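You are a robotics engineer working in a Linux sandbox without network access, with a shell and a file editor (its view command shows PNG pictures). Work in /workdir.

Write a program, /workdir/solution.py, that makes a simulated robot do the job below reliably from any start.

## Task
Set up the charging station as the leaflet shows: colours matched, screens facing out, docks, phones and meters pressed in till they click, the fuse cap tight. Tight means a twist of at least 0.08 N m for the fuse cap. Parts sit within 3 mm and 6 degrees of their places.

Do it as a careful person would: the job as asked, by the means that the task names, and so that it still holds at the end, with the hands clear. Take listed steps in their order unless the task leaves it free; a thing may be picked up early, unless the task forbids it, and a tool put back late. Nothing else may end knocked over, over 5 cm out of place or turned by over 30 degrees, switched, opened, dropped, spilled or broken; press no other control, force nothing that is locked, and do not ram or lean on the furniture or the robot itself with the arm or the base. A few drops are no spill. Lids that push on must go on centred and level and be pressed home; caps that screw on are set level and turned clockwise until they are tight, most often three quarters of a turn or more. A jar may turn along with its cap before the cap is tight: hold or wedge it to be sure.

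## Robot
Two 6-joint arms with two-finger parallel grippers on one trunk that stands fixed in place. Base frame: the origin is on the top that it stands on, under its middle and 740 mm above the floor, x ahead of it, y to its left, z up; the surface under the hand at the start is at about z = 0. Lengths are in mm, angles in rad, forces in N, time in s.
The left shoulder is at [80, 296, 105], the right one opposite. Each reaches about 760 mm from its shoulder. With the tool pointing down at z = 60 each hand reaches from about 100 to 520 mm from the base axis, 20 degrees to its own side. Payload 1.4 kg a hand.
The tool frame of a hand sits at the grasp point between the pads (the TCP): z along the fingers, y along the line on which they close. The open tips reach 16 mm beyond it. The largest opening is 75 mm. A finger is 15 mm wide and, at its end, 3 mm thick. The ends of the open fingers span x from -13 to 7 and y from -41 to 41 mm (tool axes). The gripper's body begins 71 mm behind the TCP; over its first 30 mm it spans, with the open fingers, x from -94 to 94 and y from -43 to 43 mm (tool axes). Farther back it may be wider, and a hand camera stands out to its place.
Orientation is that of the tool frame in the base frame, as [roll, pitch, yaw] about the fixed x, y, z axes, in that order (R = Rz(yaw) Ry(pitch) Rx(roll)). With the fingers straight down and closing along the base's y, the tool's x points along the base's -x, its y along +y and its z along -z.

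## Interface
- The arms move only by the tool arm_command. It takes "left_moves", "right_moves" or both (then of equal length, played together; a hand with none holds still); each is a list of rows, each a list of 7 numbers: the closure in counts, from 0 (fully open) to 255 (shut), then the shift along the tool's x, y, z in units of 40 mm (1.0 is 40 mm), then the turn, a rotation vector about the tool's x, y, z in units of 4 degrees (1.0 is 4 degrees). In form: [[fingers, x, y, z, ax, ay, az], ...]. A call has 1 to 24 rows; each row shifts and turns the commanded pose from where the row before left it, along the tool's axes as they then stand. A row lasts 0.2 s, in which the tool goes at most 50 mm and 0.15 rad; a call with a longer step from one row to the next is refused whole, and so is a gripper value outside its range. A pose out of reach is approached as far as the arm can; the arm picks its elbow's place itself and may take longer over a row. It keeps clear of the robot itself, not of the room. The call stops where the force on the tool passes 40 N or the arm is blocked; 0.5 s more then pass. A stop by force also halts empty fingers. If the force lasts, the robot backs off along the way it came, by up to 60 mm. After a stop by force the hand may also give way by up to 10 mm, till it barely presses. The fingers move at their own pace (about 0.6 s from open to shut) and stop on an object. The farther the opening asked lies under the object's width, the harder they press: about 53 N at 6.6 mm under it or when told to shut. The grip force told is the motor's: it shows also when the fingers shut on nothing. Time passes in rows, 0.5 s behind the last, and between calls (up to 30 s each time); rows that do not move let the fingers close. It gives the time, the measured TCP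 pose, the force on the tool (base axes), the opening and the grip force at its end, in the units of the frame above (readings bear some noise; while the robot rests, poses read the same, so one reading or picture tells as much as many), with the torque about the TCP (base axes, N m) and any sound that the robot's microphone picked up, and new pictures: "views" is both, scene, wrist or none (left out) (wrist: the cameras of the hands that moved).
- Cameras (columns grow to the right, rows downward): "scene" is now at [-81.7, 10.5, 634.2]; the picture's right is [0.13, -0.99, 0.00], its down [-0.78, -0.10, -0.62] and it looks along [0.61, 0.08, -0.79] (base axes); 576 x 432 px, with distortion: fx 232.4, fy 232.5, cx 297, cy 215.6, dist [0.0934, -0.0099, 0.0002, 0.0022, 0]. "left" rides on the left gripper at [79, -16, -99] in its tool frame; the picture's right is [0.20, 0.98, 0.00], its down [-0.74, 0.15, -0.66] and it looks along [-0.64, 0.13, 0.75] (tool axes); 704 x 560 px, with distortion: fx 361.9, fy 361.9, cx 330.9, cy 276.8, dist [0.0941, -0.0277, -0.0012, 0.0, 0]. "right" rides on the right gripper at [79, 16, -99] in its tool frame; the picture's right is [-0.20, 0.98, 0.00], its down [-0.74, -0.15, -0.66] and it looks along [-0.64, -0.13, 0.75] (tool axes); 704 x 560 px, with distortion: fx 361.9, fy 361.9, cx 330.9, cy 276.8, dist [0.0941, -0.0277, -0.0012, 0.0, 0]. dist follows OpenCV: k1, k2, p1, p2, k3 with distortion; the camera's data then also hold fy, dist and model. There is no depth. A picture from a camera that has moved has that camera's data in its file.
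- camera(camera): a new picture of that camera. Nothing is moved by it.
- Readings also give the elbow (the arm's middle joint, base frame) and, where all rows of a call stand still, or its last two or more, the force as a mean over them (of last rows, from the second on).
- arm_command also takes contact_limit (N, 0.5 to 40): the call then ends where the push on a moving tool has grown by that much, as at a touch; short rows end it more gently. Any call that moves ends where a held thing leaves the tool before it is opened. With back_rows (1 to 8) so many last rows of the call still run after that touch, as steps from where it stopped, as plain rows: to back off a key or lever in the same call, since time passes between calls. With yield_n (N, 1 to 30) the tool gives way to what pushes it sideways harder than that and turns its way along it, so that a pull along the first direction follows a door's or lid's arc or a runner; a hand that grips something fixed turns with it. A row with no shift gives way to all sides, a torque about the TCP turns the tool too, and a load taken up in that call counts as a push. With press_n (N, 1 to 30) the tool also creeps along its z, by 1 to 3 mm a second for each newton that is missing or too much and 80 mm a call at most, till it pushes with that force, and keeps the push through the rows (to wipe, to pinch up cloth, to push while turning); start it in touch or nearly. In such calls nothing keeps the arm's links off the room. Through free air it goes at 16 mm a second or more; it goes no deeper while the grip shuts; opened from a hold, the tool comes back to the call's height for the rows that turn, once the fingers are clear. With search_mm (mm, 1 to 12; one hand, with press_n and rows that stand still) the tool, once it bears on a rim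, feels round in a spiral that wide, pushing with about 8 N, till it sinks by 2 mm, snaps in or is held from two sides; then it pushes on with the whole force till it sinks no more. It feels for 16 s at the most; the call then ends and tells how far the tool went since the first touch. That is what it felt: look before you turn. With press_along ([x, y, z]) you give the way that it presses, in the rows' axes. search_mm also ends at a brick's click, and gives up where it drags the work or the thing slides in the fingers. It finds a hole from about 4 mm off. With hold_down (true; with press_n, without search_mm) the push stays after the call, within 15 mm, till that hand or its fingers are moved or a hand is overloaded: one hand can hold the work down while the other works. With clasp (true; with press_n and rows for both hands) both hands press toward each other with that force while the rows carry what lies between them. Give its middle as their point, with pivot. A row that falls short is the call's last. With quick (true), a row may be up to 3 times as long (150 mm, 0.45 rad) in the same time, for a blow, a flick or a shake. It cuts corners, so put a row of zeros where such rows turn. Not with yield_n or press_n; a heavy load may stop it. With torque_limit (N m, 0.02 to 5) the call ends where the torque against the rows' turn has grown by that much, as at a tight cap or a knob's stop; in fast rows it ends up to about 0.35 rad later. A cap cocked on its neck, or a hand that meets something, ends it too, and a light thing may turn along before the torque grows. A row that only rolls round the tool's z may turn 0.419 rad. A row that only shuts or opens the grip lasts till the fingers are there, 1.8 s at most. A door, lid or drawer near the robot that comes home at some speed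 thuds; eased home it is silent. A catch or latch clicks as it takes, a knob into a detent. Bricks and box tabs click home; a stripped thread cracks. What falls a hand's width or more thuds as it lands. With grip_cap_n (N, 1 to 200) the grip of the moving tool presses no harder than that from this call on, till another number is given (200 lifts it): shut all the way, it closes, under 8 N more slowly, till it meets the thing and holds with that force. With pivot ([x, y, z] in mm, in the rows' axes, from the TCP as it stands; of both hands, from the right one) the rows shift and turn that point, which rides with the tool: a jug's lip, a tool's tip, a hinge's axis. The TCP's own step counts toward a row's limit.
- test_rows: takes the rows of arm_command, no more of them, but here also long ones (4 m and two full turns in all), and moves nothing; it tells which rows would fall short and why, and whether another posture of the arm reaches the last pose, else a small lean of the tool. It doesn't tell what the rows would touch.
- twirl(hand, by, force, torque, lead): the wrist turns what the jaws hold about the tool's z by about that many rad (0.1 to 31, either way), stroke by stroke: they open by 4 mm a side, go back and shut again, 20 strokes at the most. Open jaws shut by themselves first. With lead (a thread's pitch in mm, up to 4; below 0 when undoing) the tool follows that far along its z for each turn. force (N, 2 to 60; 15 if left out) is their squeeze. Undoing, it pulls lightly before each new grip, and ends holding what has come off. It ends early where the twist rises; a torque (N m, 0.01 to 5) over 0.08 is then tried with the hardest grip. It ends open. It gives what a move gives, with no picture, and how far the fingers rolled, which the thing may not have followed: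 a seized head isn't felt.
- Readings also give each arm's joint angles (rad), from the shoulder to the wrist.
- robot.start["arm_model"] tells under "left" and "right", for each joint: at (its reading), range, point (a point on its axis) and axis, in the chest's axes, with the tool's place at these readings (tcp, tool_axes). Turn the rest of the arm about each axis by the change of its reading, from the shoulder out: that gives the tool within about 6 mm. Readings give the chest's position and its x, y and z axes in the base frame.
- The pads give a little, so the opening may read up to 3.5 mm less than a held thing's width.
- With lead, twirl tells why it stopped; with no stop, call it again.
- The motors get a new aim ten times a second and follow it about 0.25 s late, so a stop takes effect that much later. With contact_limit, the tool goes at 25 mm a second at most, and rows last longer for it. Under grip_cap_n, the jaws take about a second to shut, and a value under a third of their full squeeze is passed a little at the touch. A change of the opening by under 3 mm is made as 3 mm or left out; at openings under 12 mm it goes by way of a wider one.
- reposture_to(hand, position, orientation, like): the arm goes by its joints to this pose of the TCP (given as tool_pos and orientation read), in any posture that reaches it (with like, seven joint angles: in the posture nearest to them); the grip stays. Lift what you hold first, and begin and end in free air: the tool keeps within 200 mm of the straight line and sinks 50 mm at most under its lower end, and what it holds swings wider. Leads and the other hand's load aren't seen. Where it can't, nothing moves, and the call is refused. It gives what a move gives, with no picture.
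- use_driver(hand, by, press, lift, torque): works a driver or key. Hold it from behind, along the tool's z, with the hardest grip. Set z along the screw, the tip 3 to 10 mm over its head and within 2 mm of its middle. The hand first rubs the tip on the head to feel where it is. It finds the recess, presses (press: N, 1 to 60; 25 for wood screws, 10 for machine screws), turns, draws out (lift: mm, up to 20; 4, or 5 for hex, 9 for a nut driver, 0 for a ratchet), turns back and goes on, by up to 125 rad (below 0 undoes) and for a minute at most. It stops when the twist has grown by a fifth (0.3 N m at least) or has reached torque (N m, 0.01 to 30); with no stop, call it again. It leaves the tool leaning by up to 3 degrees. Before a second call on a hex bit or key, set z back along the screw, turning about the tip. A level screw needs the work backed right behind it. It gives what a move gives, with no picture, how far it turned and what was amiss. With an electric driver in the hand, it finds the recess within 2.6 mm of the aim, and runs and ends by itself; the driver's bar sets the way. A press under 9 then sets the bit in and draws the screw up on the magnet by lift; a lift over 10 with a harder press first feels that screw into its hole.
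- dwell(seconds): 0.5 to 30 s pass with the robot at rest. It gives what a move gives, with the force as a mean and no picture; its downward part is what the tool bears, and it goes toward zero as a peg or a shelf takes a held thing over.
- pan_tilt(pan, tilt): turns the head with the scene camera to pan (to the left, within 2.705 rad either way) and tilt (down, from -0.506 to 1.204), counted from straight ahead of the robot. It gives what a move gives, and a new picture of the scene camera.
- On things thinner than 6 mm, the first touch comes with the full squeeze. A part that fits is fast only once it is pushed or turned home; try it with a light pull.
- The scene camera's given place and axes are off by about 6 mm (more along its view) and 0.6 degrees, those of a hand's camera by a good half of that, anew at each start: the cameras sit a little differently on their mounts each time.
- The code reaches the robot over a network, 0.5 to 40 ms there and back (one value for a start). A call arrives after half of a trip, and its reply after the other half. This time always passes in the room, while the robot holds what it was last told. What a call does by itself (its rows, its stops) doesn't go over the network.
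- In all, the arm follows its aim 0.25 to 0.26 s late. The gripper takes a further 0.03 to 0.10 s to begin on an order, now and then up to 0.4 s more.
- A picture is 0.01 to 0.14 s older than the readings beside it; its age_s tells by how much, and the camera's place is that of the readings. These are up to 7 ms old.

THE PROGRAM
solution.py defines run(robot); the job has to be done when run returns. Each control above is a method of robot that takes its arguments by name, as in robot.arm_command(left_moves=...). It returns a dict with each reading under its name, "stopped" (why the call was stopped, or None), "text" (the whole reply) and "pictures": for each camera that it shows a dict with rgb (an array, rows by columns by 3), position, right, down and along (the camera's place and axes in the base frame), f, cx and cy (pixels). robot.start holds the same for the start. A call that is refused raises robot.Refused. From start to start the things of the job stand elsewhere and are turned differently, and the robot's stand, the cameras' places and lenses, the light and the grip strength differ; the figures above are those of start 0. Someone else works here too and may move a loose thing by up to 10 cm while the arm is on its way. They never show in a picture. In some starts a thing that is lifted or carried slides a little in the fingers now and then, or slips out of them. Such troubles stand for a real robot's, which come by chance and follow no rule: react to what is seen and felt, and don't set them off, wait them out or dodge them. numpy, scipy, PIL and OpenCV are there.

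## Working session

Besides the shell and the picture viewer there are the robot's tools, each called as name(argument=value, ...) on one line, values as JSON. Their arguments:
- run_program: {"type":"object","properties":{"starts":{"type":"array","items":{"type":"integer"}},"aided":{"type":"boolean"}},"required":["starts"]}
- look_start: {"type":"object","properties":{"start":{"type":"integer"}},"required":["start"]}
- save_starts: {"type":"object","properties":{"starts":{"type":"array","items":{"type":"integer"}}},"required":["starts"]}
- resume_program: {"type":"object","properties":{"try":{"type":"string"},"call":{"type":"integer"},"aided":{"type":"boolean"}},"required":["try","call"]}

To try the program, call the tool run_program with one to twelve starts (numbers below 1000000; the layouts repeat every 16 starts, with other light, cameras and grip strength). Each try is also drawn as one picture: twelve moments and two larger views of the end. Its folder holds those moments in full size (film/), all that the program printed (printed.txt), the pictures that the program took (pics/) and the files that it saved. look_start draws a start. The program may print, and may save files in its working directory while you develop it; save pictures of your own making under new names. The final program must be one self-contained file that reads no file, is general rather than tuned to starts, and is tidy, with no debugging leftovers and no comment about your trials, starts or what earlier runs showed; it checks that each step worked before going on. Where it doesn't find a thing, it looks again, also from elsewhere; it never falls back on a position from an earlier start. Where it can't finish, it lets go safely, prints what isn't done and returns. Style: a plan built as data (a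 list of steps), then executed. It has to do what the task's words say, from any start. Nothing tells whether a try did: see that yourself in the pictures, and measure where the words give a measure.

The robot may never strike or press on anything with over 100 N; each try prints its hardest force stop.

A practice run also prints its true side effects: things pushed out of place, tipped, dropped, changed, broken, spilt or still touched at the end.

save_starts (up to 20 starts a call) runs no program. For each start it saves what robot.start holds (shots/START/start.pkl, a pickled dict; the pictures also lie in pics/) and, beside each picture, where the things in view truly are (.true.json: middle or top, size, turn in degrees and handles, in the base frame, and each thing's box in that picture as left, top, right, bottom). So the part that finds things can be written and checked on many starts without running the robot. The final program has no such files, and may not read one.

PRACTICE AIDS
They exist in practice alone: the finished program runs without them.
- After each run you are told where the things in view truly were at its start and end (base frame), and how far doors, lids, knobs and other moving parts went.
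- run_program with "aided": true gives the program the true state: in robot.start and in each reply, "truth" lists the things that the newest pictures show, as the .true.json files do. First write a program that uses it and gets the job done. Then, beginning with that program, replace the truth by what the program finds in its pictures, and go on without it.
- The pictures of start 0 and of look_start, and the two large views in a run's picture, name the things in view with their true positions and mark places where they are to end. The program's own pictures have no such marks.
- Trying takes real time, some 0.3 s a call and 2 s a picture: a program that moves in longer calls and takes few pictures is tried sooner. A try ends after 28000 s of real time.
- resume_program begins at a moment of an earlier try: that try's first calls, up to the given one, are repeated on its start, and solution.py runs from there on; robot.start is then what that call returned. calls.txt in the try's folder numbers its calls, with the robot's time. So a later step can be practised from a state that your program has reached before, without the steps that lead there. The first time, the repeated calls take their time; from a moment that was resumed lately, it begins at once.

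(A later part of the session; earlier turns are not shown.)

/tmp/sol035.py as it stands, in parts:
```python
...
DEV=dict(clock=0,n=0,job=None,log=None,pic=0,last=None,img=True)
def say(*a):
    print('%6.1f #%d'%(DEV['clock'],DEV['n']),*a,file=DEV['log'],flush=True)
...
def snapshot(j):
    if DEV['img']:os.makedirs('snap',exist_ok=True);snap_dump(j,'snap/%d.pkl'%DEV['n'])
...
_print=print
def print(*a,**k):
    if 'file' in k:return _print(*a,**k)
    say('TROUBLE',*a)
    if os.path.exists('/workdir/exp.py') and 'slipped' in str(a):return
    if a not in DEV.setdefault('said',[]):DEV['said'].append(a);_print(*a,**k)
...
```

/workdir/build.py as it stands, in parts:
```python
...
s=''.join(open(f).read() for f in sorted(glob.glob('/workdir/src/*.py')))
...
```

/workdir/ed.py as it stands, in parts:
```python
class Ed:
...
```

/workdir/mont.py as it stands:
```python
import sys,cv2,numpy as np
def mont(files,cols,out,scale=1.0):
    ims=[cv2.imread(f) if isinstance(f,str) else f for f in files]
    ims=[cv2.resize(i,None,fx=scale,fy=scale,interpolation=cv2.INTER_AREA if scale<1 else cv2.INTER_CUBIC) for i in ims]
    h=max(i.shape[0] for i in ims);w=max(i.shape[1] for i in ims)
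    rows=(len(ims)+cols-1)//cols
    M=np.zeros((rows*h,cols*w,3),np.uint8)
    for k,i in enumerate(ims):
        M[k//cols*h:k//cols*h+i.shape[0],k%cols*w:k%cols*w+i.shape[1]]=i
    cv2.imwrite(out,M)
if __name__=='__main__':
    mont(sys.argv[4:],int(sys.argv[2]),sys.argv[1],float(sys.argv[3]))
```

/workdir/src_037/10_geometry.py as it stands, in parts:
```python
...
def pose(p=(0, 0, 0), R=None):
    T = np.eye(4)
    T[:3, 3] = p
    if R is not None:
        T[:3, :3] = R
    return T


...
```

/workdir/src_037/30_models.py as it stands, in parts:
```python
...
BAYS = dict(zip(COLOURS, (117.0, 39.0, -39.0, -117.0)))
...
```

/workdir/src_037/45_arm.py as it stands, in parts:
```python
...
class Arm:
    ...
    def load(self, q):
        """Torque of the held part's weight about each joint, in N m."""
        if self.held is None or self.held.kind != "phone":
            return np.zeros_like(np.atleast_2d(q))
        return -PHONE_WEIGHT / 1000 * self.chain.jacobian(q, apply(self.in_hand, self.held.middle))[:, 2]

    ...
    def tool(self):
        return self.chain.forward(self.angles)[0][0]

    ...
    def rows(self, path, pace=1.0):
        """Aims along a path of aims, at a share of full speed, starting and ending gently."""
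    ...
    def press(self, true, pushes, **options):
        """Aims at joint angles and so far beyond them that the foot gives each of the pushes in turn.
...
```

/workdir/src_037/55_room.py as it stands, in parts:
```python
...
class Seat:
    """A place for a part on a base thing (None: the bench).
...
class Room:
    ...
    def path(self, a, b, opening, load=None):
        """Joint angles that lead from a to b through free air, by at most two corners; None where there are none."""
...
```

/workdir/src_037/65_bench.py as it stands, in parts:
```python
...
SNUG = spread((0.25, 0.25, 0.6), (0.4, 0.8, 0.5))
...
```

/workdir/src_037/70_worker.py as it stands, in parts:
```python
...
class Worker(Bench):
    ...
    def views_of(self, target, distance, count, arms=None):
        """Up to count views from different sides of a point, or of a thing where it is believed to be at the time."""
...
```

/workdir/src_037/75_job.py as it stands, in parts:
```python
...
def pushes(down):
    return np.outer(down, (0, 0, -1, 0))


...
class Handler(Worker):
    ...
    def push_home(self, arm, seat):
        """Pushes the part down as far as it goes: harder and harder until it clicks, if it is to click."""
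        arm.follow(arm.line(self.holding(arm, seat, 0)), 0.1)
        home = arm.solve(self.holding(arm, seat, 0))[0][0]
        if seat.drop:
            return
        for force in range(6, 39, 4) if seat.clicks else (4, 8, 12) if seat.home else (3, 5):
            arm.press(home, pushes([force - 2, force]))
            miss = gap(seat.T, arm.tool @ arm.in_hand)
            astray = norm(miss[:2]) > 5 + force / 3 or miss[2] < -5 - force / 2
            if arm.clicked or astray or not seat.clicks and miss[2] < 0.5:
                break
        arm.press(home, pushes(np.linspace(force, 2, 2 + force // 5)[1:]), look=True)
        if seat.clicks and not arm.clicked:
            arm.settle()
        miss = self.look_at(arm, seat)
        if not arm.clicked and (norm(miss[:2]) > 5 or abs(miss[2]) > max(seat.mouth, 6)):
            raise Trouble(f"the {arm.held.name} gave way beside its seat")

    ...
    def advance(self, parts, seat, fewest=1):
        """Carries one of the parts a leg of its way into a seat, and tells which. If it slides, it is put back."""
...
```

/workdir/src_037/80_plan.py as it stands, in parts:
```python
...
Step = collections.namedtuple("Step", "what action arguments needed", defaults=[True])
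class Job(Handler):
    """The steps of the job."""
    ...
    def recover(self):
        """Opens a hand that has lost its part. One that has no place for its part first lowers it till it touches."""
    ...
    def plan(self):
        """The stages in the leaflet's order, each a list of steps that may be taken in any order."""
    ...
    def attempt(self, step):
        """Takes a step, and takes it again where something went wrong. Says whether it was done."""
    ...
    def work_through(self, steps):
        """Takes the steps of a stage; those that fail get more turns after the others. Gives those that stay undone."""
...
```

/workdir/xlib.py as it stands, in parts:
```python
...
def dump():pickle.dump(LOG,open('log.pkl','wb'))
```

```bash
cd /workdir && cat src/10_geometry.py src/20_fit.py
```

```text
# ---------------------------------------------------------------- geometry

X, Y, Z = np.eye(3)
DOWN = np.diag([-1.0, 1.0, -1.0])


def rot(axis, angle):
    """Rotation matrix (or a stack of them) about a unit axis."""
    return Rotation.from_rotvec(np.multiply.outer(angle, np.asarray(axis, float))).as_matrix()


def pose(p=(0, 0, 0), R=None):
    T = np.eye(4)
    T[:3, 3] = p
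    if R is not None:
        T[:3, :3] = R
    return T


def flat_pose(x, y, z, yaw=0.0):
    return pose((x, y, z), rot(Z, yaw))


def inv(T):
    return pose(-T[:3, :3].T @ T[:3, 3], T[:3, :3].T)


def apply(T, P):
    return np.asarray(P, float) @ T[:3, :3].T + T[:3, 3]


def shifted(T, by):
    return pose(T[:3, 3] + by, T[:3, :3])


def step(d):
    """The pose that a shift and a rotation vector make."""
    return pose(d[:3], Rotation.from_rotvec(d[3:]).as_matrix())


def gap(A, B):
    """Shift and rotation vector from pose A to pose B, in A's axes."""
    D = inv(A) @ B
    return np.r_[D[:3, 3], Rotation.from_matrix(D[:3, :3]).as_rotvec()]


def between(A, B, share):
    return A @ step(gap(A, B) * share)


def yaw_of(T):
    return np.arctan2(T[1, 0], T[0, 0])


def lean_of(T):
    return np.arccos(np.clip(T[2, 2], -1, 1))


def wrap(a):
    return (a + np.pi) % (2 * np.pi) - np.pi


def norm(v):
    return np.linalg.norm(v, axis=-1)


def unit(v):
    v = np.asarray(v, float)
    return v / (norm(v)[..., None] + 1e-12)


def skew(v):
    return np.cross(np.eye(3), v)


def carry_over(T):
    """Turns a small motion of a frame into the motion of a pose T that rides on it."""
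    R = T[:3, :3].T
    return np.block([[R, -R @ skew(T[:3, 3])], [np.zeros((3, 3)), R]])


def spread(mm, deg):
    """Covariance of a pose from its standard deviations along and about its axes."""
    return np.diag(np.r_[np.broadcast_to(mm, 3), np.radians(np.broadcast_to(deg, 3))] ** 2)


class Solid:
    """A convex body: the hull of some points. Its tone tells how its outline shows in a picture."""

    def __init__(self, points, tone=None):
        hull = ConvexHull(np.asarray(points, float))
        self.points, self.tone = hull.points[hull.vertices], tone
        _, first, face = np.unique(hull.equations.round(4) + 0.0, axis=0, return_index=True, return_inverse=True)
        self.planes, face = hull.equations[first], face.ravel()
        ends, sides = [], []
        for i, (corners, others) in enumerate(zip(hull.simplices, hull.neighbors)):
            for k, j in enumerate(others):
                if j > i and face[i] != face[j]:
                    ends.append(hull.points[np.delete(corners, k)])
                    sides.append((face[i], face[j]))
        self.ends, self.sides = np.array(ends), np.array(sides)
        self.middle = (self.points.min(0) + self.points.max(0)) / 2
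        self.radius = norm(self.points - self.middle).max()

    def entry(self, eye, P, grow=0.0):
        """At which share of the way from eye to each point P this body begins (1: nowhere), and by which face."""
        n, d = self.planes[:, :3], self.planes[:, 3] - grow
        start, rate = n @ eye + d, (P - eye) @ n.T
        t = -start / np.where(abs(rate) < 1e-9, 1e-9, rate)
        enter, leave = np.where(rate < -1e-9, t, 0), np.where(rate >= -1e-9, t, 1).min(1)
        return np.where(enter.max(1) < np.minimum(leave, 1), enter.max(1), 1), enter.argmax(1)

    def hides(self, eye, P, grow=0.0):
        """Which of the points P lie behind or in this body, seen from eye."""
        return self.entry(eye, P, grow)[0] < 1


def box(x, y, z, tone=None, bevel=0.0):
    """A block between the given bounds; a number stands for plus and minus that much."""
    bounds = [(-b, b) if np.isscalar(b) else b for b in (x, y, z)]
    corners = np.array(list(itertools.product(*bounds)), float)
    if bevel:
        inward = np.sign(corners.mean(0) - corners) * bevel
        corners = np.concatenate([corners + inward * (1 - axis) for axis in np.eye(3)])
    return Solid(corners, tone)


def rounded(a, b, r, n=3):
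    """Outline of a rectangle with half sides a and b and round corners."""
    turns = [(k + i / n) * np.pi / 2 for k in range(4) for i in range(n + 1)]
    signs = np.repeat([(1, 1), (-1, 1), (-1, -1), (1, -1)], n + 1, axis=0)
    return signs * (a - r, b - r) + r * np.c_[np.cos(turns), np.sin(turns)]


def slab(axis, middle, a, b, half, r, bevel=0.0, tone=None):
    """A plate across the given axis, with round corners and bevelled rims."""
    layers = [(bevel, half), (0, half - bevel)]
    P = [np.insert(rounded(a - cut, b - cut, r - cut), axis, sign * h, axis=1)
         for cut, h in layers for sign in (-1, 1)]
    return Solid(np.concatenate(P) + middle, tone)


def drum(radius, z, tone=None, at=(0, 0), sides=20):
    a = np.arange(sides) * 2 * np.pi / sides
    ring = at + radius * 1.005 * np.c_[np.cos(a), np.sin(a)]
    return Solid([(x, y, h) for x, y in ring for h in z], tone)


# ---------------------------------------------------------------- fitting shapes to pictures

# A tone is a mix of red, green and blue that rises from outside an edge to inside it. "any" takes any change.
TONES = {
    "red": (0.8, -0.5, -0.3), "yellow": (0.4, 0.4, -0.8), "green": (-0.3, 0.8, -0.5), "blue": (-0.1, -0.7, 0.8),
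    "dark": (-0.33, -0.34, -0.33), "light": (0.5, 0.3, 0.2), "any": (0, 0, 0),
}
COLOURS = ("red", "yellow", "green", "blue")
TONES.update({"not " + colour: tuple(-v for v in TONES[colour]) for colour in COLOURS})


class Shape:
    """Convex bodies, and marks: lines on their faces as (end, end, inward, face normal, tone, chamfer)."""

    def __init__(self, solids, marks=()):
        self.solids, self.marks = list(solids), list(marks)

    def __add__(self, other):
        return Shape(self.solids + other.solids, self.marks + other.marks)

    def lines(self, eye):
        """The marks that face the eye and the outlines of the bodies."""
        found = []
        for a, b, inward, normal, tone, chamfer in self.marks:
            sight = unit(eye - (a + b) / 2)
            if sight @ normal > 0.12:
                sunk = chamfer * ((normal - inward) if sight @ (normal + inward) < 0 else 0)
                found.append((a + sunk, b + sunk, inward, tone, -1))
        for i, solid in enumerate(self.solids):
            if solid.tone:
                facing = solid.planes[:, :3] @ eye + solid.planes[:, 3] > 0
                for a, b in solid.ends[facing[solid.sides[:, 0]] != facing[solid.sides[:, 1]]]:
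                    found.append((a, b, solid.middle - a, solid.tone, i))
        return found


def frame_marks(middle, u, v, tone, chamfer=0.0, corner=0.0):
    """The four sides of a rectangle with half sides u and v on a face with normal u x v."""
    middle, u, v = (np.array(w, float) for w in (middle, u, v))
    normal = unit(np.cross(u, v))
    middle = middle - chamfer * normal
    return [(middle + s * p - q, middle + s * p + q, -s * unit(p), normal, tone, chamfer)
            for p, q in ((u, v - corner * unit(v)), (v, u - corner * unit(u))) for s in (-1, 1)]


def ring_marks(radius, z, tone, on_top=False):
    """A circle about the z axis: the rim of a drum's top, or a line round its side."""
    turns = np.arange(9) * np.pi / 4
    P = 1.04 * radius * np.c_[np.cos(turns), np.sin(turns), 0 * turns]
    return [(a + z * Z, b + z * Z, *((-unit(a + b), Z) if on_top else (-Z, unit(a + b))), tone, 0)
            for a, b in zip(P, P[1:])]


class View:
    """A picture with its lens. T is the camera's pose and cov its doubt."""

    def __init__(self, picture, gains=None):
        self.focus = np.array([picture["f"], picture.get("fy", picture["f"])], float)
        self.centre = np.array([picture["cx"], picture["cy"]], float)
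        self.dist = np.array(picture.get("dist", np.zeros(5)), float)
        axes = np.array([picture["right"], picture["down"], picture["along"]], float).T
        self.T = self.read = pose(picture["position"], Rotation.from_matrix(axes).as_matrix())
        self.cov = np.zeros((6, 6))
        self.blinds = []
        rgb = np.asarray(picture["rgb"], np.float32)[..., :3]
        self.size = np.array(rgb.shape[1::-1])
        self.gains = self.balance(rgb) if gains is None else gains
        rgb = cv2.GaussianBlur(rgb, (0, 0), 0.6) * self.gains.astype(np.float32)
        self.image = rgb / np.float32(np.percentile(rgb[::6, ::6].mean(2), 85))

    @staticmethod
    def balance(rgb):
        """Gains that make the commonest bright colour grey, leaving out the bluish half of the picture."""
        px = cv2.blur(rgb, (5, 5))[::6, ::6].reshape(-1, 3) + 1
        px = np.log(px[px.mean(1) > np.percentile(px.mean(1), 45)])
        tint = px - px.mean(1, keepdims=True)
        warmth = tint[:, 0] - tint[:, 2]
        cast = np.median(tint[warmth >= np.median(warmth)], 0)
        for width in (0.15, 0.1, 0.06):
            weight = np.exp(-(norm(tint - cast) / width) ** 2) + 1e-9
            cast = weight @ tint / weight.sum()
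        return np.exp(-cast)

    def lens(self, Q):
        """Pixels of points given in the camera's frame."""
        depth = np.maximum(Q[..., 2], 1e-3)
        x, y = np.clip(Q[..., 0] / depth, -1.5, 1.5), np.clip(Q[..., 1] / depth, -1.5, 1.5)
        k1, k2, p1, p2, k3 = self.dist
        r2 = x * x + y * y
        far = np.minimum(r2, 2.6)
        g = 1 + far * (k1 + far * (k2 + far * k3))
        bent = np.stack([x * g + 2 * p1 * x * y + p2 * (r2 + 2 * x * x),
                         y * g + p1 * (r2 + 2 * y * y) + 2 * p2 * x * y], -1)
        return bent * self.focus + self.centre

    def project(self, P):
        return self.lens(apply(inv(self.T), P))

    def rays(self, uv):
        uv = np.atleast_2d(np.asarray(uv, float))
        Q = np.c_[(uv - self.centre) / self.focus, np.ones(len(uv))]
        for _ in range(10):
            Q[:, :2] += 0.85 * (uv - self.lens(Q)) / self.focus
        return Q @ self.T[:3, :3].T

    def on_level(self, uv, z):
        ray = self.rays(uv)
        return self.T[:3, 3] + ray * ((z - self.T[2, 3]) / np.minimum(ray[:, 2], -1e-3))[:, None]

    def holds(self, uv, rim=3):
        return ((uv > rim) & (uv < self.size - 1 - rim)).all(-1)

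    def shows(self, thing):
        """Whether the middle of a thing lies well within the picture."""
        Q = apply(inv(self.T) @ thing.T, thing.middle)
        return Q[2] > 30 and self.holds(self.lens(Q), 25)

    def sample(self, uv, image=None):
        uv = np.asarray(uv, np.float32)
        image = self.image if image is None else image
        return cv2.remap(image, uv[..., 0], uv[..., 1], cv2.INTER_LINEAR, borderMode=cv2.BORDER_REPLICATE)

    def hidden(self, P, others=()):
        """Which points the hand's own body or other things, as (shape, pose, margin), hide."""
        eye, out = self.T[:3, 3], np.zeros(len(P), bool)
        sight = unit(P - eye)
        for shape, T, grow in [*self.blinds, *others]:
            back = inv(T)
            local_eye, local = apply(back, eye), apply(back, P)
            for solid in shape.solids:
                offset = apply(T, solid.middle) - eye
                near = ~out & (norm(np.cross(sight, offset)) < solid.radius + 2 * grow)
                if near.any():
                    out[near] = solid.hides(local_eye, local[near], grow)
        return out


class Edges:
    """Points on the lines of a shape that a view should show, and how they move with the shape's pose."""

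    def __init__(self, view, shape, T, others, spacing):
        self.view, self.count = view, 0
        to_camera = inv(view.T) @ T
        eye = inv(to_camera)[:3, 3]
        lines = shape.lines(eye)
        if not lines:
            return
        a, b, inward = (np.array([line[k] for line in lines]) for k in range(3))
        pixel = norm((a + b) / 2 - eye) / view.focus[0]
        length = norm(np.cross(b - a, unit(a - eye))) / pixel
        is_mark = np.array([line[4] < 0 for line in lines])
        counts = np.clip(np.round(length / spacing), length > 1.2, 60).astype(int)
        line = np.repeat(np.arange(len(lines)), counts)
        share = np.concatenate([(np.arange(n) + 0.5) / max(n, 1) for n in counts])
        trim = np.where(is_mark, np.minimum(1.5 / (length + 1e-6), 0.3), 0)[line]
        P = a[line] + (b - a)[line] * (trim + share * (1 - 2 * trim))[:, None]
        out = unit(np.cross((b - a)[line], P - eye))
        out *= -np.sign((out * inward[line]).sum(1))[:, None] * pixel[line, None]
        Q = apply(to_camera, P)
        keep = (Q[:, 2] > 20) & view.holds(view.lens(Q))
        self.total = len(P)
        owner = np.array([item[4] for item in lines])[line]
        tone = np.array([item[3] for item in lines])[line]
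        for i, solid in enumerate(shape.solids):
            keep &= (owner == i) | ~solid.hides(eye, P + unit(eye - P) * np.where(owner < 0, 2.5, 0.3)[:, None])
            if solid.tone:
                backed = solid.hides(eye, eye + 3 * (P + 1.5 * out - eye))
                keep &= (owner == i) | (owner < 0) | (tone != solid.tone) | ~backed
        keep[keep] = ~view.hidden(apply(T, P[keep]), others)
        self.count = int(keep.sum())
        if not self.count:
            return
        P, Q, out, self.line, self.tone = P[keep], Q[keep], out[keep], line[keep], tone[keep]
        self.uv = view.lens(Q)
        R = to_camera[:3, :3]
        along = unit(view.lens(Q + 0.1 * unit(b - a)[self.line] @ R.T) - self.uv)
        self.normal = along[:, ::-1] * (1, -1)
        self.normal *= np.sign(((view.lens(Q + out @ R.T) - self.uv) * self.normal).sum(1))[:, None]
        slope = np.stack([((view.lens(Q + 0.01 * R[:, k]) - self.uv) * self.normal).sum(1) for k in range(3)], 1) * 100
        self.J = np.c_[slope, np.cross(P, slope)]
        self.weight = 1 / np.sqrt(np.bincount(self.line)[self.line] * 0.25 + 1)

    def strength(self, reach):
        """How much of the expected edge there is at each whole pixel from -reach to reach outward."""
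        s = np.arange(-reach - 1, reach + 2)[None, :, None]
        line = self.uv[:, None] + s * self.normal[:, None]
        along = (self.normal[:, ::-1] * (1, -1))[:, None]
        colours = sum(self.view.sample(line + k * along) for k in (-1, 0, 1)) / 3
        change = colours[:, :-2] - colours[:, 2:]
        rise = np.einsum("nsc,nc->ns", change, np.array([TONES[t] for t in self.tone]))
        rise = np.where(self.tone[:, None] == "any", np.sqrt(change ** 2 @ (0.5, 0.25, 0.25)), np.maximum(rise, 0))
        return rise / np.sqrt(np.maximum(colours[:, 1:-1].mean(2), 0.03) + 0.1) * self.view.holds(line[:, 1:-1], 0)

    def nearest(self, reach):
        """Offset and trust of the best edge within reach of each point."""
        S = self.strength(reach + 1)
        s = np.arange(-reach, reach + 1)
        peak = (S[:, 1:-1] >= S[:, :-2]) & (S[:, 1:-1] >= S[:, 2:])
        k = (S[:, 1:-1] * peak / (1 + (s / (0.6 * reach)) ** 2)).argmax(1)
        i = np.arange(len(S))
        before, top, after = S[i, k], S[i, k + 1], S[i, k + 2]
        offset = s[k] + np.clip(0.5 * (before - after) / np.minimum(before - 2 * top + after, -1e-6), -0.6, 0.6)
        return offset, peak[i, k] * top ** 2 / (top ** 2 + 0.05 ** 2)


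class Fit:
    """The pose of a shape that suits a view best. support is the share of its edges that were found."""

    def __init__(self, view, shape, T, cov, others=(), search=True):
        self.view, self.shape, self.others = view, shape, others
        self.guess, self.prior = T, np.linalg.inv(cov + 1e-10 * np.eye(6))
        self.T, self.cov, self.info = T, cov, np.zeros((6, 6))
        self.count, self.found, self.support, self.seen = 0, 0, 0.0, 0.0
        if search:
            self.search(cov)
            self.search(cov * 0.15)
        for reach, width in ((4, 1.5), (2, 0.7), (2, 0.45)):
            self.refine(reach, width)

    def search(self, cov):
        """Tries many poses within the doubt and closes in on those that lie on the most edges."""
        edges = Edges(self.view, self.shape, self.T, self.others, 4.0)
        if edges.count < 6:
            return
        root = np.linalg.cholesky(cov + 1e-10 * np.eye(6))
        J = (edges.J @ root).astype(np.float32)
        sway = np.percentile(norm(J), 90)
        reach = int(np.clip(3 * sway + 2, 4, 70))
        S = edges.strength(reach)
        S = (S ** 2 / (S ** 2 + 0.08 ** 2) * edges.weight[:, None] ** 0.5).astype(np.float32)
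        start = np.linalg.solve(root, gap(self.guess, self.T))
        rows = (np.arange(edges.count) * (2 * reach + 1))[None]
        chance = np.random.default_rng(0)
        tries = chance.standard_normal((1500, 6)) * chance.uniform(0.3, 1.4, (1500, 1))
        tries[0] = 0
        prior = root.T @ self.prior @ root
        for blur in np.geomspace(max(sway / 3, 0.8), 0.6, 5):
            soft = np.maximum(cv2.GaussianBlur(S, (2 * int(2.5 * blur) + 1, 1), blur) * (1 + blur / 2) ** 0.7, 0.7 * S)
            soft[:, [0, -1]] = 0
            at = np.clip(np.rint(tries.astype(np.float32) @ J.T) + reach, 0, 2 * reach).astype(int)
            far = ((tries + start) @ prior * (tries + start)).sum(1)
            score = soft.ravel()[rows + at].mean(1) - 0.002 * far
            best = tries[np.argsort(-score)[:20]]
            shape = np.linalg.cholesky(np.linalg.inv(J.T @ J / (edges.count * (0.5 * blur) ** 2) + 4 * np.eye(6)))
            tries = np.r_[best, best[chance.integers(0, 20, 500)] + chance.standard_normal((500, 6)) @ shape.T]
        self.T = self.T @ step(root @ best[0])

    def refine(self, reach, width):
        edges = Edges(self.view, self.shape, self.T, self.others, 2.5)
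        self.count = edges.count
        if edges.count < 6:
            self.found, self.support = 0, 0.0
            return
        offset, trust = edges.nearest(reach)
        drift, d = gap(self.guess, self.T), np.zeros(6)
        for _ in range(5):
            miss = offset - edges.J @ d
            w = trust * edges.weight ** 2 / (1 + (miss / width) ** 2) ** 2 / 0.3 ** 2
            self.info = edges.J.T @ (w[:, None] * edges.J)
            self.cov = np.linalg.inv(self.info + self.prior)
            d = self.cov @ (edges.J.T @ (w * offset) - self.prior @ drift)
        self.T = self.T @ step(d)
        self.hits = (abs(offset - edges.J @ d) < 1.0) & (trust > 0.3)
        self.found, self.support, self.seen = self.hits.sum(), self.hits.mean(), edges.count / edges.total
```

```bash
cd /workdir && cat > /tmp/e.py <<'EOF'
import sys; sys.path.insert(0,'/workdir')
from ed import Ed
with Ed('75_job.py') as e:
    e.rep("            arm.press(home, pushes([force - 2, force]))\n","            stopped = arm.press(home, pushes([force - 2, force]))\n")
    e.rep("pushes(np.linspace(force, 2, 2 + force // 5)[1:])","pushes(np.linspace(4 if stopped else force, 2, 2 + force // 5)[1:])")
EOF
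python /tmp/e.py && python build.py && cat > exp.py <<'EOF'
class Dropper:
    def __init__(s,r,n): s.r=r;s.start=r.start;s.Refused=r.Refused;s.rng=np.random.default_rng(n);s.job=None;s.armed=False
    def __getattr__(s,name): return getattr(s.r,name)
    def arm_command(s,**k):
        side='left' if 'left_moves' in k else 'right';rows=k[side+'_moves']
        arm=s.job and s.job.arms[side=='right']
        if not(arm and arm.held and s.armed) or np.abs(np.array(rows)[:,1:4]).sum()*40<90:return s.r.arm_command(**k)
        count=int(s.rng.integers(0,max(len(rows)-2,1)))
        cut=[list(r) for r in rows[:count+2]]
        for r in cut[count:]:r[0]=255*(1-min(arm.width+7,75)/75)
        s.armed=False
        s.r.arm_command(**{side+'_moves':cut[:24],'views':'none'})
        rep=s.r.arm_command(**{side+'_moves':[[255,0,0,0,0,0,0]],'views':'none'})
        return {**rep,'stopped':'left'}
def experiment(robot,n):
    robot=Dropper(robot,n)
    job=Job(robot);robot.job=job
    job.attempt(Step("surveying the bench", job.survey_bench, ()))
    P=job.plan();job.work_through(P[0]);out=[]
    bays=list(BAYS);robot.rng.shuffle(bays)
    for parts,seat in (([job.fuse],job.seats['fuse']),(job.rests,job.seats['rest',bays[0]]),(job.meters,job.seats['meter',bays[1]]),([job.cap],job.seats['cap']),(None,None)):
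        if parts is None:
            bay=min(BAYS,key=lambda b:job.phones[b].seat.offset[0,3]);parts=[job.phones[bay]];seat=Seat(job.station,pose((41,BAYS[bays[2]],12)),6.4,SNUG)
        robot.armed=True
        try:job.advance(parts,seat)
        except Trouble as t:
            say('T',t)
            for arm in job.arms:
                if arm.held:
                    part,place=arm.held,arm.tool@arm.in_hand
                    job.recover();spot=np.r_[place[:2,3],10]
                    for v in job.views_of(spot,170,3):
                        snapshot(job);out.append((part.name,DEV['n'],v.arm.side,place,DEV['last'].get('truth')))
                    part.T=None
    pickle.dump(out,open('drops.pkl','wb'));_print(len(out))
EOF
cat snap.py | head -40; cat mksnap.py | head -20
```

```text
2584 lines
import pickle
_MY=('Job','Bench','Worker','Handler','Arm','Chain','Survey','Thing','Seat','Shape','Solid','Grip')
def snap_dump(job,path):
    class P(pickle.Pickler):
        def persistent_id(s,o):
            if isinstance(o,type) and o.__name__ in _MY:return o.__name__
            if o is job.robot:return 'robot'
            if type(o) is dict and 'pictures' in o:return 'reply'
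    with open(path,'wb') as f:P(f).dump(job)
def snap_load(path,ns,robot=None):
    class U(pickle.Unpickler):
        def persistent_load(s,k):return robot if k=='robot' else ({**robot.start,'pictures':{}} if robot else {}) if k=='reply' else ns[k]
    j=U(open(path,'rb')).load()
    for t in j.things:vars(t).setdefault('trail',[]);vars(t).setdefault('hunches',[])
    return j
import sys,os
from snap import *
def go(d,ns):
    g={};exec(open(d+'/solution.py').read(),g);g['DEV']['log']=open('/dev/null','w');g['DEV']['img']=False;g['print']=lambda *a,**k:None
    os.makedirs(d+'/snap',exist_ok=True);old=g['Handler'].route
    def route(j,*a):
        n=g['DEV']['n'];snap_dump(j,d+'/snap/%d.pkl'%n)
        if n>=ns:raise EOFError
        return old(j,*a)
    g['Handler'].route=route
    try:g['_run'](g['Tap'](g['Replay'](d)))
    except EOFError:pass
for a in sys.argv[1:]:d,n=a.split(':');go('runs/'+d,int(n))
```

run_program(starts=[164,165,166,167,168,169,170,171,172,173], aided=true)

```text
start 164: the program ran to its end; ended at 198 s after 107 calls; force stops 0; side effects: none; picture: runs/038_start164/film.png
truly, at the start (base frame, mm): back rest middle [422.0, -168.0, 51.0], turned -119.0 degrees; back rest middle [461.0, -189.0, 51.0], turned -119.0 degrees; back rest middle [499.0, -211.0, 51.0], turned -119.0 degrees; back rest middle [538.0, -232.0, 51.0], turned -119.0 degrees; fuse middle [283.0, -199.0, 24.0], turned -88.0 degrees; red dock middle [248.0, 97.0, 15.0], turned 163.0 degrees; red phone middle [382.0, 363.0, 70.0], turned -83.0 degrees; plug-in meter middle [277.0, -7.0, 41.0], turned -88.0 degrees; yellow dock middle [618.0, 392.0, 13.0], turned -37.0 degrees; yellow phone middle [485.0, 377.0, 70.0], turned -83.0 degrees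; plug-in meter middle [278.0, -55.0, 41.0], turned -88.0 degrees; green phone middle [331.0, 357.0, 70.0], turned -83.0 degrees; plug-in meter middle [280.0, -103.0, 41.0], turned -88.0 degrees; blue dock middle [346.0, -21.0, 15.0], turned 77.0 degrees; blue phone middle [434.0, 370.0, 70.0], turned -83.0 degrees; plug-in meter middle [282.0, -151.0, 41.0], turned -88.0 degrees
truly, at the end (base frame, mm): back rest middle [422.0, -168.0, 51.0], turned -119.0 degrees; back rest middle [461.0, -189.0, 51.0], turned -119.0 degrees; back rest middle [499.0, -211.0, 51.0], turned -119.0 degrees; back rest middle [538.0, -232.0, 51.0], turned -119.0 degrees; fuse middle [351.0, -174.0, 5.0], turned -132.0 degrees; red dock middle [248.0, 97.0, 15.0], turned 163.0 degrees; red phone middle [382.0, 363.0, 70.0], turned -83.0 degrees; plug-in meter middle [390.0, 240.0, 42.0], turned -2.0 degrees; yellow dock middle [618.0, 392.0, 13.0], turned -37.0 degrees; yellow phone middle [485.0, 377.0, 70.0], turned -83.0 degrees; plug-in meter middle [278.0, -55.0, 41.0], turned -88.0 degrees; green dock middle [154.0, 361.0, 13.0], turned 103.0 degrees; green phone middle [330.0, 357.0, 70.0], turned -83.0 degrees; plug-in meter middle [280.0, -103.0, 41.0], turned -88.0 degrees; blue dock middle [346.0, -21.0, 15.0], turned 77.0 degrees; blue phone middle [434.0, 370.0, 70.0], turned -83.0 degrees
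the arm was stopped on its way; trying another way
9
clock 198 calls 107 cpu 25

start 165: the program ran to its end; ended at 180 s after 107 calls; force stops 0; side effects: none; picture: runs/038_start165/film.png
truly, at the start (base frame, mm): back rest middle [419.0, -289.0, 51.0], turned -88.0 degrees; back rest middle [463.0, -288.0, 51.0], turned -88.0 degrees; back rest middle [507.0, -286.0, 51.0], turned -88.0 degrees; back rest middle [551.0, -285.0, 51.0], turned -88.0 degrees; red dock middle [157.0, 0.0, 13.0], turned 86.0 degrees; red phone middle [432.0, 302.0, 70.0], turned -92.0 degrees; plug-in meter middle [319.0, -106.0, 41.0], turned -112.0 degrees; yellow dock middle [121.0, 197.0, 13.0], turned 54.0 degrees; yellow phone middle [535.0, 299.0, 70.0], turned -92.0 degrees; plug-in meter middle [301.0, -150.0, 41.0], turned -112.0 degrees; green dock middle [312.0, 180.0, 15.0], turned -134.0 degrees; green phone middle [379.0, 303.0, 70.0], turned -92.0 degrees; plug-in meter middle [282.0, -195.0, 41.0], turned -112.0 degrees; blue dock middle [243.0, 160.0, 15.0], turned -82.0 degrees; blue phone middle [483.0, 300.0, 70.0], turned -92.0 degrees; plug-in meter middle [264.0, -239.0, 41.0], turned -112.0 degrees
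truly, at the end (base frame, mm): back rest middle [418.0, -184.0, 8.0], turned -92.0 degrees; back rest middle [463.0, -288.0, 51.0], turned -88.0 degrees; back rest middle [507.0, -286.0, 51.0], turned -88.0 degrees; back rest middle [551.0, -285.0, 51.0], turned -88.0 degrees; fuse middle [361.0, -226.0, 18.0], turned -123.0 degrees; red dock middle [157.0, 0.0, 13.0], turned 86.0 degrees; red phone middle [432.0, 302.0, 70.0], turned -92.0 degrees; plug-in meter middle [319.0, -106.0, 41.0], turned -112.0 degrees; yellow dock middle [121.0, 197.0, 13.0], turned 54.0 degrees; yellow phone middle [535.0, 299.0, 70.0], turned -92.0 degrees; plug-in meter middle [301.0, -150.0, 41.0], turned -112.0 degrees; green dock middle [312.0, 180.0, 15.0], turned -134.0 degrees; green phone middle [402.0, -29.0, 41.0], turned -22.0 degrees; plug-in meter middle [335.0, -172.0, 8.0], turned 146.0 degrees; blue dock middle [243.0, 160.0, 15.0], turned -82.0 degrees; blue phone middle [483.0, 300.0, 70.0], turned -92.0 degrees
15
clock 180 calls 107 cpu 18

start 166: the program ran to its end; ended at 187 s after 107 calls; force stops 0; side effects: none; picture: runs/038_start166/film.png
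truly, at the start (base frame, mm): back rest middle [361.0, -229.0, 51.0], turned -76.0 degrees; back rest middle [403.0, -218.0, 51.0], turned -76.0 degrees; back rest middle [446.0, -208.0, 51.0], turned -76.0 degrees; back rest middle [489.0, -198.0, 51.0], turned -76.0 degrees; red dock middle [158.0, 90.0, 13.0], turned -114.0 degrees; red phone middle [333.0, 333.0, 71.0], turned -71.0 degrees; plug-in meter middle [261.0, 0.0, 41.0], turned -95.0 degrees; yellow dock middle [302.0, 131.0, 15.0], turned 38.0 degrees; yellow phone middle [436.0, 368.0, 70.0], turned -70.0 degrees; plug-in meter middle [257.0, -48.0, 41.0], turned -95.0 degrees; green dock middle [236.0, 166.0, 15.0], turned 109.0 degrees; green phone middle [288.0, 315.0, 70.0], turned -71.0 degrees; plug-in meter middle [252.0, -96.0, 41.0], turned -95.0 degrees; blue dock middle [204.0, 244.0, 15.0], turned 126.0 degrees; blue phone middle [387.0, 351.0, 70.0], turned -71.0 degrees; plug-in meter middle [248.0, -144.0, 41.0], turned -95.0 degrees
truly, at the end (base frame, mm): back rest middle [470.0, -57.0, 43.0], turned -69.0 degrees; back rest middle [403.0, -218.0, 51.0], turned -77.0 degrees; back rest middle [446.0, -208.0, 51.0], turned -77.0 degrees; back rest middle [489.0, -198.0, 51.0], turned -77.0 degrees; fuse middle [296.0, -169.0, 18.0], turned -103.0 degrees; red dock middle [158.0, 90.0, 13.0], turned -114.0 degrees; red phone middle [333.0, 345.0, 73.0], turned -71.0 degrees; plug-in meter middle [320.0, 81.0, 8.0], turned 83.0 degrees; yellow dock middle [302.0, 131.0, 15.0], turned 38.0 degrees; yellow phone middle [436.0, 368.0, 70.0], turned -70.0 degrees; plug-in meter middle [257.0, -48.0, 41.0], turned -95.0 degrees; green dock middle [236.0, 166.0, 15.0], turned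 109.0 degrees; green phone middle [309.0, 260.0, 29.0], turned -161.0 degrees; plug-in meter middle [253.0, -96.0, 41.0], turned -95.0 degrees; blue dock middle [204.0, 244.0, 15.0], turned 126.0 degrees; blue phone middle [387.0, 351.0, 70.0], turned -71.0 degrees
15
clock 187 calls 107 cpu 17

start 167: the program ran to its end; ended at 171 s after 98 calls; force stops 0; side effects: none; picture: runs/038_start167/film.png
truly, at the start (base frame, mm): back rest middle [374.0, -179.0, 51.0], turned -60.0 degrees; back rest middle [413.0, -158.0, 51.0], turned -60.0 degrees; back rest middle [451.0, -136.0, 51.0], turned -60.0 degrees; back rest middle [489.0, -114.0, 51.0], turned -60.0 degrees; red dock middle [345.0, 387.0, 15.0], turned -166.0 degrees; red phone middle [415.0, 499.0, 70.0], turned -86.0 degrees; plug-in meter middle [223.0, 112.0, 41.0], turned -77.0 degrees; yellow dock middle [269.0, 304.0, 15.0], turned -172.0 degrees; yellow phone middle [518.0, 507.0, 70.0], turned -86.0 degrees; plug-in meter middle [234.0, 66.0, 41.0], turned -77.0 degrees; green dock middle [300.0, 191.0, 15.0], turned 137.0 degrees; green phone middle [363.0, 495.0, 70.0], turned -86.0 degrees; plug-in meter middle [245.0, 19.0, 41.0], turned -77.0 degrees; blue dock middle [327.0, 74.0, 15.0], turned 93.0 degrees; blue phone middle [466.0, 503.0, 70.0], turned -86.0 degrees; plug-in meter middle [257.0, -28.0, 41.0], turned -77.0 degrees
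truly, at the end (base frame, mm): back rest middle [504.0, 48.0, 29.0], turned -78.0 degrees; back rest middle [413.0, -158.0, 51.0], turned -60.0 degrees; back rest middle [451.0, -136.0, 51.0], turned -60.0 degrees; back rest middle [489.0, -114.0, 51.0], turned -60.0 degrees; red dock middle [345.0, 387.0, 15.0], turned -166.0 degrees; red phone middle [415.0, 499.0, 70.0], turned -86.0 degrees; plug-in meter middle [315.0, 124.0, 8.0], turned 60.0 degrees; yellow dock middle [269.0, 304.0, 15.0], turned -172.0 degrees; yellow phone middle [518.0, 507.0, 70.0], turned -86.0 degrees; plug-in meter middle [234.0, 66.0, 41.0], turned -76.0 degrees; green dock middle [300.0, 191.0, 15.0], turned 137.0 degrees; green phone middle [495.0, 322.0, 40.0], turned -125.0 degrees; plug-in meter middle [246.0, 19.0, 41.0], turned -76.0 degrees; blue dock middle [327.0, 74.0, 15.0], turned 92.0 degrees; blue phone middle [466.0, 503.0, 70.0], turned -86.0 degrees; plug-in meter middle [257.0, -27.0, 41.0], turned -76.0 degrees
12
clock 171 calls 98 cpu 19

start 168: the program ran to its end; ended at 191 s after 99 calls; force stops 0; side effects: none; picture: runs/038_start168/film.png
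truly, at the start (base frame, mm): back rest middle [354.0, -257.0, 51.0], turned -94.0 degrees; back rest middle [398.0, -260.0, 51.0], turned -94.0 degrees; back rest middle [441.0, -263.0, 51.0], turned -94.0 degrees; back rest middle [485.0, -266.0, 51.0], turned -94.0 degrees; red dock middle [486.0, -163.0, 15.0], turned -179.0 degrees; red phone middle [392.0, 394.0, 70.0], turned -63.0 degrees; plug-in meter middle [216.0, -46.0, 41.0], turned -69.0 degrees; yellow dock middle [245.0, 152.0, 15.0], turned 177.0 degrees; yellow phone middle [484.0, 442.0, 70.0], turned -63.0 degrees; plug-in meter middle [233.0, -91.0, 41.0], turned -69.0 degrees; green dock middle [266.0, 298.0, 15.0], turned 103.0 degrees; green phone middle [345.0, 371.0, 70.0], turned -63.0 degrees; plug-in meter middle [250.0, -135.0, 41.0], turned -69.0 degrees; blue dock middle [230.0, 367.0, 15.0], turned 177.0 degrees; blue phone middle [438.0, 418.0, 70.0], turned -63.0 degrees; plug-in meter middle [268.0, -180.0, 41.0], turned -69.0 degrees
truly, at the end (base frame, mm): back rest middle [436.0, -168.0, 4.0], turned -15.0 degrees; back rest middle [398.0, -260.0, 51.0], turned -94.0 degrees; back rest middle [441.0, -263.0, 51.0], turned -94.0 degrees; back rest middle [485.0, -266.0, 51.0], turned -94.0 degrees; red dock middle [487.0, -164.0, 15.0], turned 177.0 degrees; red phone middle [392.0, 394.0, 70.0], turned -63.0 degrees; plug-in meter middle [291.0, 60.0, 22.0], turned -120.0 degrees; yellow dock middle [245.0, 152.0, 15.0], turned 177.0 degrees; yellow phone middle [484.0, 442.0, 70.0], turned -63.0 degrees; plug-in meter middle [233.0, -91.0, 41.0], turned -69.0 degrees; green dock middle [266.0, 298.0, 15.0], turned 103.0 degrees; green phone middle [446.0, 314.0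, 7.0], turned -97.0 degrees; plug-in meter middle [251.0, -136.0, 41.0], turned -69.0 degrees; blue dock middle [230.0, 367.0, 15.0], turned 177.0 degrees; blue phone middle [438.0, 418.0, 70.0], turned -63.0 degrees; plug-in meter middle [268.0, -180.0, 41.0], turned -69.0 degrees
12
clock 191 calls 99 cpu 24

start 169: the simulator could not run this start; take another

start 170: the program ran to its end; ended at 170 s after 97 calls; force stops 0; side effects: none; picture: runs/038_start170/film.png
truly, at the start (base frame, mm): back rest middle [459.0, -368.0, 51.0], turned -58.0 degrees; back rest middle [496.0, -345.0, 51.0], turned -58.0 degrees; back rest middle [534.0, -321.0, 51.0], turned -58.0 degrees; back rest middle [571.0, -298.0, 51.0], turned -58.0 degrees; fuse middle [341.0, -269.0, 24.0], turned -63.0 degrees; red dock middle [264.0, 41.0, 15.0], turned -91.0 degrees; red phone middle [332.0, 294.0, 70.0], turned -98.0 degrees; plug-in meter middle [255.0, -98.0, 41.0], turned -63.0 degrees; yellow dock middle [324.0, 40.0, 15.0], turned -9.0 degrees; yellow phone middle [431.0, 280.0, 70.0], turned -98.0 degrees; plug-in meter middle [276.0, -141.0, 41.0], turned -63.0 degrees; green dock middle [216.0, -357.0, 15.0], turned -101.0 degrees; green phone middle [276.0, 302.0, 70.0], turned -98.0 degrees; plug-in meter middle [298.0, -184.0, 41.0], turned -63.0 degrees; blue dock middle [281.0, 175.0, 15.0], turned -120.0 degrees; blue phone middle [384.0, 287.0, 70.0], turned -98.0 degrees
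truly, at the end (base frame, mm): back rest middle [475.0, -258.0, 4.0], turned 3.0 degrees; back rest middle [496.0, -345.0, 51.0], turned -58.0 degrees; back rest middle [534.0, -321.0, 51.0], turned -58.0 degrees; back rest middle [571.0, -298.0, 51.0], turned -58.0 degrees; fuse middle [419.0, -246.0, 5.0], turned -26.0 degrees; red dock middle [264.0, 41.0, 15.0], turned -91.0 degrees; red phone middle [332.0, 294.0, 70.0], turned -98.0 degrees; plug-in meter middle [255.0, -98.0, 41.0], turned -63.0 degrees; yellow dock middle [324.0, 40.0, 15.0], turned -9.0 degrees; yellow phone middle [431.0, 280.0, 70.0], turned -98.0 degrees; plug-in meter middle [276.0, -141.0, 41.0], turned -63.0 degrees; green dock middle [216.0, -357.0, 15.0], turned -101.0 degrees; green phone middle [276.0, 302.0, 70.0], turned -98.0 degrees; plug-in meter middle [298.0, -184.0, 41.0], turned -63.0 degrees; blue dock middle [281.0, 175.0, 15.0], turned -120.0 degrees; blue phone middle [384.0, 287.0, 70.0], turned -98.0 degrees
12
clock 170 calls 97 cpu 16

start 171: the program ran to its end; ended at 187 s after 107 calls; force stops 0; side effects: none; picture: runs/038_start171/film.png
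truly, at the start (base frame, mm): back rest middle [410.0, -258.0, 51.0], turned -80.0 degrees; back rest middle [453.0, -250.0, 51.0], turned -80.0 degrees; back rest middle [497.0, -242.0, 51.0], turned -80.0 degrees; back rest middle [540.0, -235.0, 51.0], turned -80.0 degrees; red dock middle [379.0, -150.0, 15.0], turned 93.0 degrees; red phone middle [428.0, 400.0, 70.0], turned -86.0 degrees; plug-in meter middle [272.0, -61.0, 41.0], turned -83.0 degrees; yellow dock middle [138.0, 1.0, 13.0], turned -64.0 degrees; yellow phone middle [532.0, 406.0, 70.0], turned -86.0 degrees; plug-in meter middle [277.0, -109.0, 41.0], turned -83.0 degrees; green dock middle [321.0, 225.0, 15.0], turned 175.0 degrees; green phone middle [376.0, 396.0, 70.0], turned -86.0 degrees; plug-in meter middle [283.0, -156.0, 41.0], turned -83.0 degrees; blue dock middle [272.0, 103.0, 15.0], turned 131.0 degrees; blue phone middle [480.0, 403.0, 70.0], turned -86.0 degrees; plug-in meter middle [289.0, -204.0, 41.0], turned -83.0 degrees
truly, at the end (base frame, mm): back rest middle [517.0, 112.0, 4.0], turned -1.0 degrees; back rest middle [453.0, -250.0, 51.0], turned -80.0 degrees; back rest middle [497.0, -242.0, 51.0], turned -80.0 degrees; back rest middle [540.0, -235.0, 51.0], turned -80.0 degrees; red dock middle [379.0, -150.0, 15.0], turned 93.0 degrees; red phone middle [428.0, 400.0, 70.0], turned -86.0 degrees; plug-in meter middle [322.0, -29.0, 8.0], turned -76.0 degrees; yellow dock middle [138.0, 1.0, 13.0], turned -64.0 degrees; yellow phone middle [532.0, 406.0, 70.0], turned -86.0 degrees; plug-in meter middle [278.0, -109.0, 41.0], turned -83.0 degrees; green dock middle [321.0, 225.0, 15.0], turned 175.0 degrees; green phone middle [494.0, 302.0, 7.0],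 turned -105.0 degrees; plug-in meter middle [283.0, -156.0, 41.0], turned -83.0 degrees; blue dock middle [272.0, 103.0, 15.0], turned 131.0 degrees; blue phone middle [480.0, 403.0, 70.0], turned -86.0 degrees; plug-in meter middle [289.0, -204.0, 41.0], turned -83.0 degrees
15
clock 187 calls 107 cpu 18

start 172: the program ran to its end; ended at 191 s after 109 calls; force stops 0; side effects: none; picture: runs/038_start172/film.png
truly, at the start (base frame, mm): back rest middle [409.0, -231.0, 51.0], turned -102.0 degrees; back rest middle [452.0, -239.0, 51.0], turned -102.0 degrees; back rest middle [495.0, -248.0, 51.0], turned -102.0 degrees; back rest middle [538.0, -257.0, 51.0], turned -102.0 degrees; red dock middle [509.0, -72.0, 15.0], turned -76.0 degrees; red phone middle [367.0, 367.0, 70.0], turned -83.0 degrees; plug-in meter middle [255.0, 23.0, 41.0], turned -84.0 degrees; yellow dock middle [243.0, 264.0, 15.0], turned 126.0 degrees; yellow phone middle [470.0, 380.0, 70.0], turned -83.0 degrees; plug-in meter middle [261.0, -25.0, 41.0], turned -84.0 degrees; green dock middle [113.0, -2.0, 13.0], turned 135.0 degrees; green phone middle [315.0, 360.0, 70.0], turned -83.0 degrees; plug-in meter middle [266.0, -72.0, 41.0], turned -84.0 degrees; blue dock middle [199.0, 177.0, 14.0], turned 50.0 degrees; blue phone middle [418.0, 373.0, 70.0], turned -83.0 degrees; plug-in meter middle [271.0, -120.0, 41.0], turned -84.0 degrees
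truly, at the end (base frame, mm): back rest middle [409.0, -230.0, 51.0], turned -102.0 degrees; back rest middle [452.0, -239.0, 51.0], turned -102.0 degrees; back rest middle [495.0, -248.0, 51.0], turned -102.0 degrees; back rest middle [538.0, -257.0, 51.0], turned -102.0 degrees; fuse middle [424.0, -98.0, 52.0], turned -113.0 degrees; red dock middle [509.0, -72.0, 15.0], turned -76.0 degrees; red phone middle [367.0, 368.0, 70.0], turned -83.0 degrees; plug-in meter middle [337.0, 67.0, 14.0], turned -139.0 degrees; yellow dock middle [243.0, 264.0, 15.0], turned 126.0 degrees; yellow phone middle [470.0, 381.0, 70.0], turned -83.0 degrees; plug-in meter middle [261.0, -25.0, 41.0], turned -83.0 degrees; green dock middle [113.0, -2.0, 13.0], turned 135.0 degrees; green phone middle [393.0, 275.0, 58.0], turned -103.0 degrees; plug-in meter middle [266.0, -72.0, 41.0], turned -83.0 degrees; blue dock middle [199.0, 177.0, 14.0], turned 50.0 degrees; blue phone middle [418.0, 375.0, 70.0], turned -83.0 degrees
15
clock 191 calls 109 cpu 17

start 173: the program ran to its end; ended at 206 s after 107 calls; force stops 0; side effects: none; picture: runs/038_start173/film.png
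truly, at the start (base frame, mm): back rest middle [364.0, -305.0, 51.0], turned -127.0 degrees; back rest middle [399.0, -331.0, 51.0], turned -127.0 degrees; back rest middle [434.0, -358.0, 51.0], turned -127.0 degrees; back rest middle [469.0, -384.0, 51.0], turned -127.0 degrees; red dock middle [299.0, 123.0, 15.0], turned 163.0 degrees; red phone middle [464.0, 253.0, 70.0], turned -83.0 degrees; plug-in meter middle [281.0, -100.0, 41.0], turned -97.0 degrees; yellow dock middle [366.0, 370.0, 15.0], turned 7.0 degrees; yellow phone middle [567.0, 265.0, 70.0], turned -83.0 degrees; plug-in meter middle [275.0, -148.0, 41.0], turned -97.0 degrees; green dock middle [171.0, -85.0, 13.0], turned 26.0 degrees; green phone middle [407.0, 247.0, 70.0], turned -84.0 degrees; plug-in meter middle [270.0, -196.0, 41.0], turned -97.0 degrees; blue dock middle [264.0, -41.0, 15.0], turned 29.0 degrees; blue phone middle [515.0, 259.0, 70.0], turned -83.0 degrees; plug-in meter middle [264.0, -243.0, 41.0], turned -97.0 degrees
truly, at the end (base frame, mm): back rest middle [364.0, -305.0, 51.0], turned -127.0 degrees; back rest middle [399.0, -331.0, 51.0], turned -127.0 degrees; back rest middle [515.0, -154.0, 4.0], turned 0.0 degrees; back rest middle [469.0, -384.0, 51.0], turned -127.0 degrees; fuse middle [351.0, -263.0, 5.0], turned -86.0 degrees; red dock middle [299.0, 123.0, 15.0], turned 163.0 degrees; red phone middle [464.0, 253.0, 70.0], turned -83.0 degrees; plug-in meter middle [281.0, -100.0, 41.0], turned -96.0 degrees; yellow dock middle [366.0, 370.0, 15.0], turned 7.0 degrees; yellow phone middle [567.0, 265.0, 70.0], turned -83.0 degrees; plug-in meter middle [323.0, -141.0, 16.0], turned -82.0 degrees; green dock middle [171.0, -85.0, 13.0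], turned 26.0 degrees; green phone middle [523.0, -85.0, 34.0], turned -90.0 degrees; plug-in meter middle [270.0, -196.0, 41.0], turned -96.0 degrees; blue dock middle [264.0, -41.0, 15.0], turned 29.0 degrees; blue phone middle [515.0, 259.0, 70.0], turned -83.0 degrees
15
clock 206 calls 107 cpu 20
```

```bash
cd /workdir && cat pk.py | head -30; cat > /tmp/dr.py <<'EOF'
import pickle,glob,sys,cv2,numpy as np
sys.path.insert(0,'/workdir')
def tape(d):
    f=open(d+'/tape.pkl','rb');out=[pickle.load(f)]
    while True:
        try:out.append(pickle.load(f)[2])
        except EOFError:return out
cases=[]
for d in sorted(glob.glob('/workdir/runs/038_*')):
    try:D=pickle.load(open(d+'/drops.pkl','rb'))
    except Exception:continue
    T=tape(d)
    for name,n,side,place,truth in D:
        p=T[n]['pictures'][side];p['rgb']=cv2.imdecode(p['rgb'],1)
        cases.append(dict(d=d,name=name,n=n,side=side,place=place,truth=truth,pic=p))
pickle.dump(cases,open('/tmp/cases.pkl','wb'));print(len(cases))
for kind in ('phone','rest','meter','fuse','cap'):
    ims=[];seen=set()
    for c in cases:
        if c['name'].endswith(kind) and c['d'] not in seen:
            seen.add(c['d']);im=c['pic']['rgb'][::-1,::-1,::-1].copy();cv2.putText(im,c['d'][-3:],(10,40),0,1.2,(0,0,255),2);ims.append(cv2.resize(im,None,fx=.7,fy=.7,interpolation=cv2.INTER_AREA))
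    while len(ims)%3:ims.append(ims[0]*0)
    cv2.imwrite('/workdir/v/%s.png'%kind,np.vstack([np.hstack(ims[i:i+3]) for i in range(0,len(ims),3)]))
print([t for t in cases[0]['truth'] if 'fuse' in t['name']])
EOF
python /tmp/dr.py
```

```text
import sys,os
from mont import mont
fs=[]
for a in sys.argv[3:]:
    d,ns=a.split(':');d='runs/%s/dbg/'%(d if '_' in d else sorted(x for x in os.listdir('runs') if x.endswith('_start'+d))[-1]);al=sorted(os.listdir(d))
    fs+=[d+min(al,key=lambda f:abs(int(f[:4])-int(n))) for n in ns.split(',')]
print([f[-8:-4] for f in fs]);mont(fs,int(sys.argv[1]),'v/a.png',float(sys.argv[2]))
120
[{'name': 'fuse', 'centre': [351.0, -174.0, 5.0], 'size': [6.0, 6.0, 32.0], 'yaw': -132.0, 'tilt': 90, 'foot_top_z': [1.0, 10.0]}]
```

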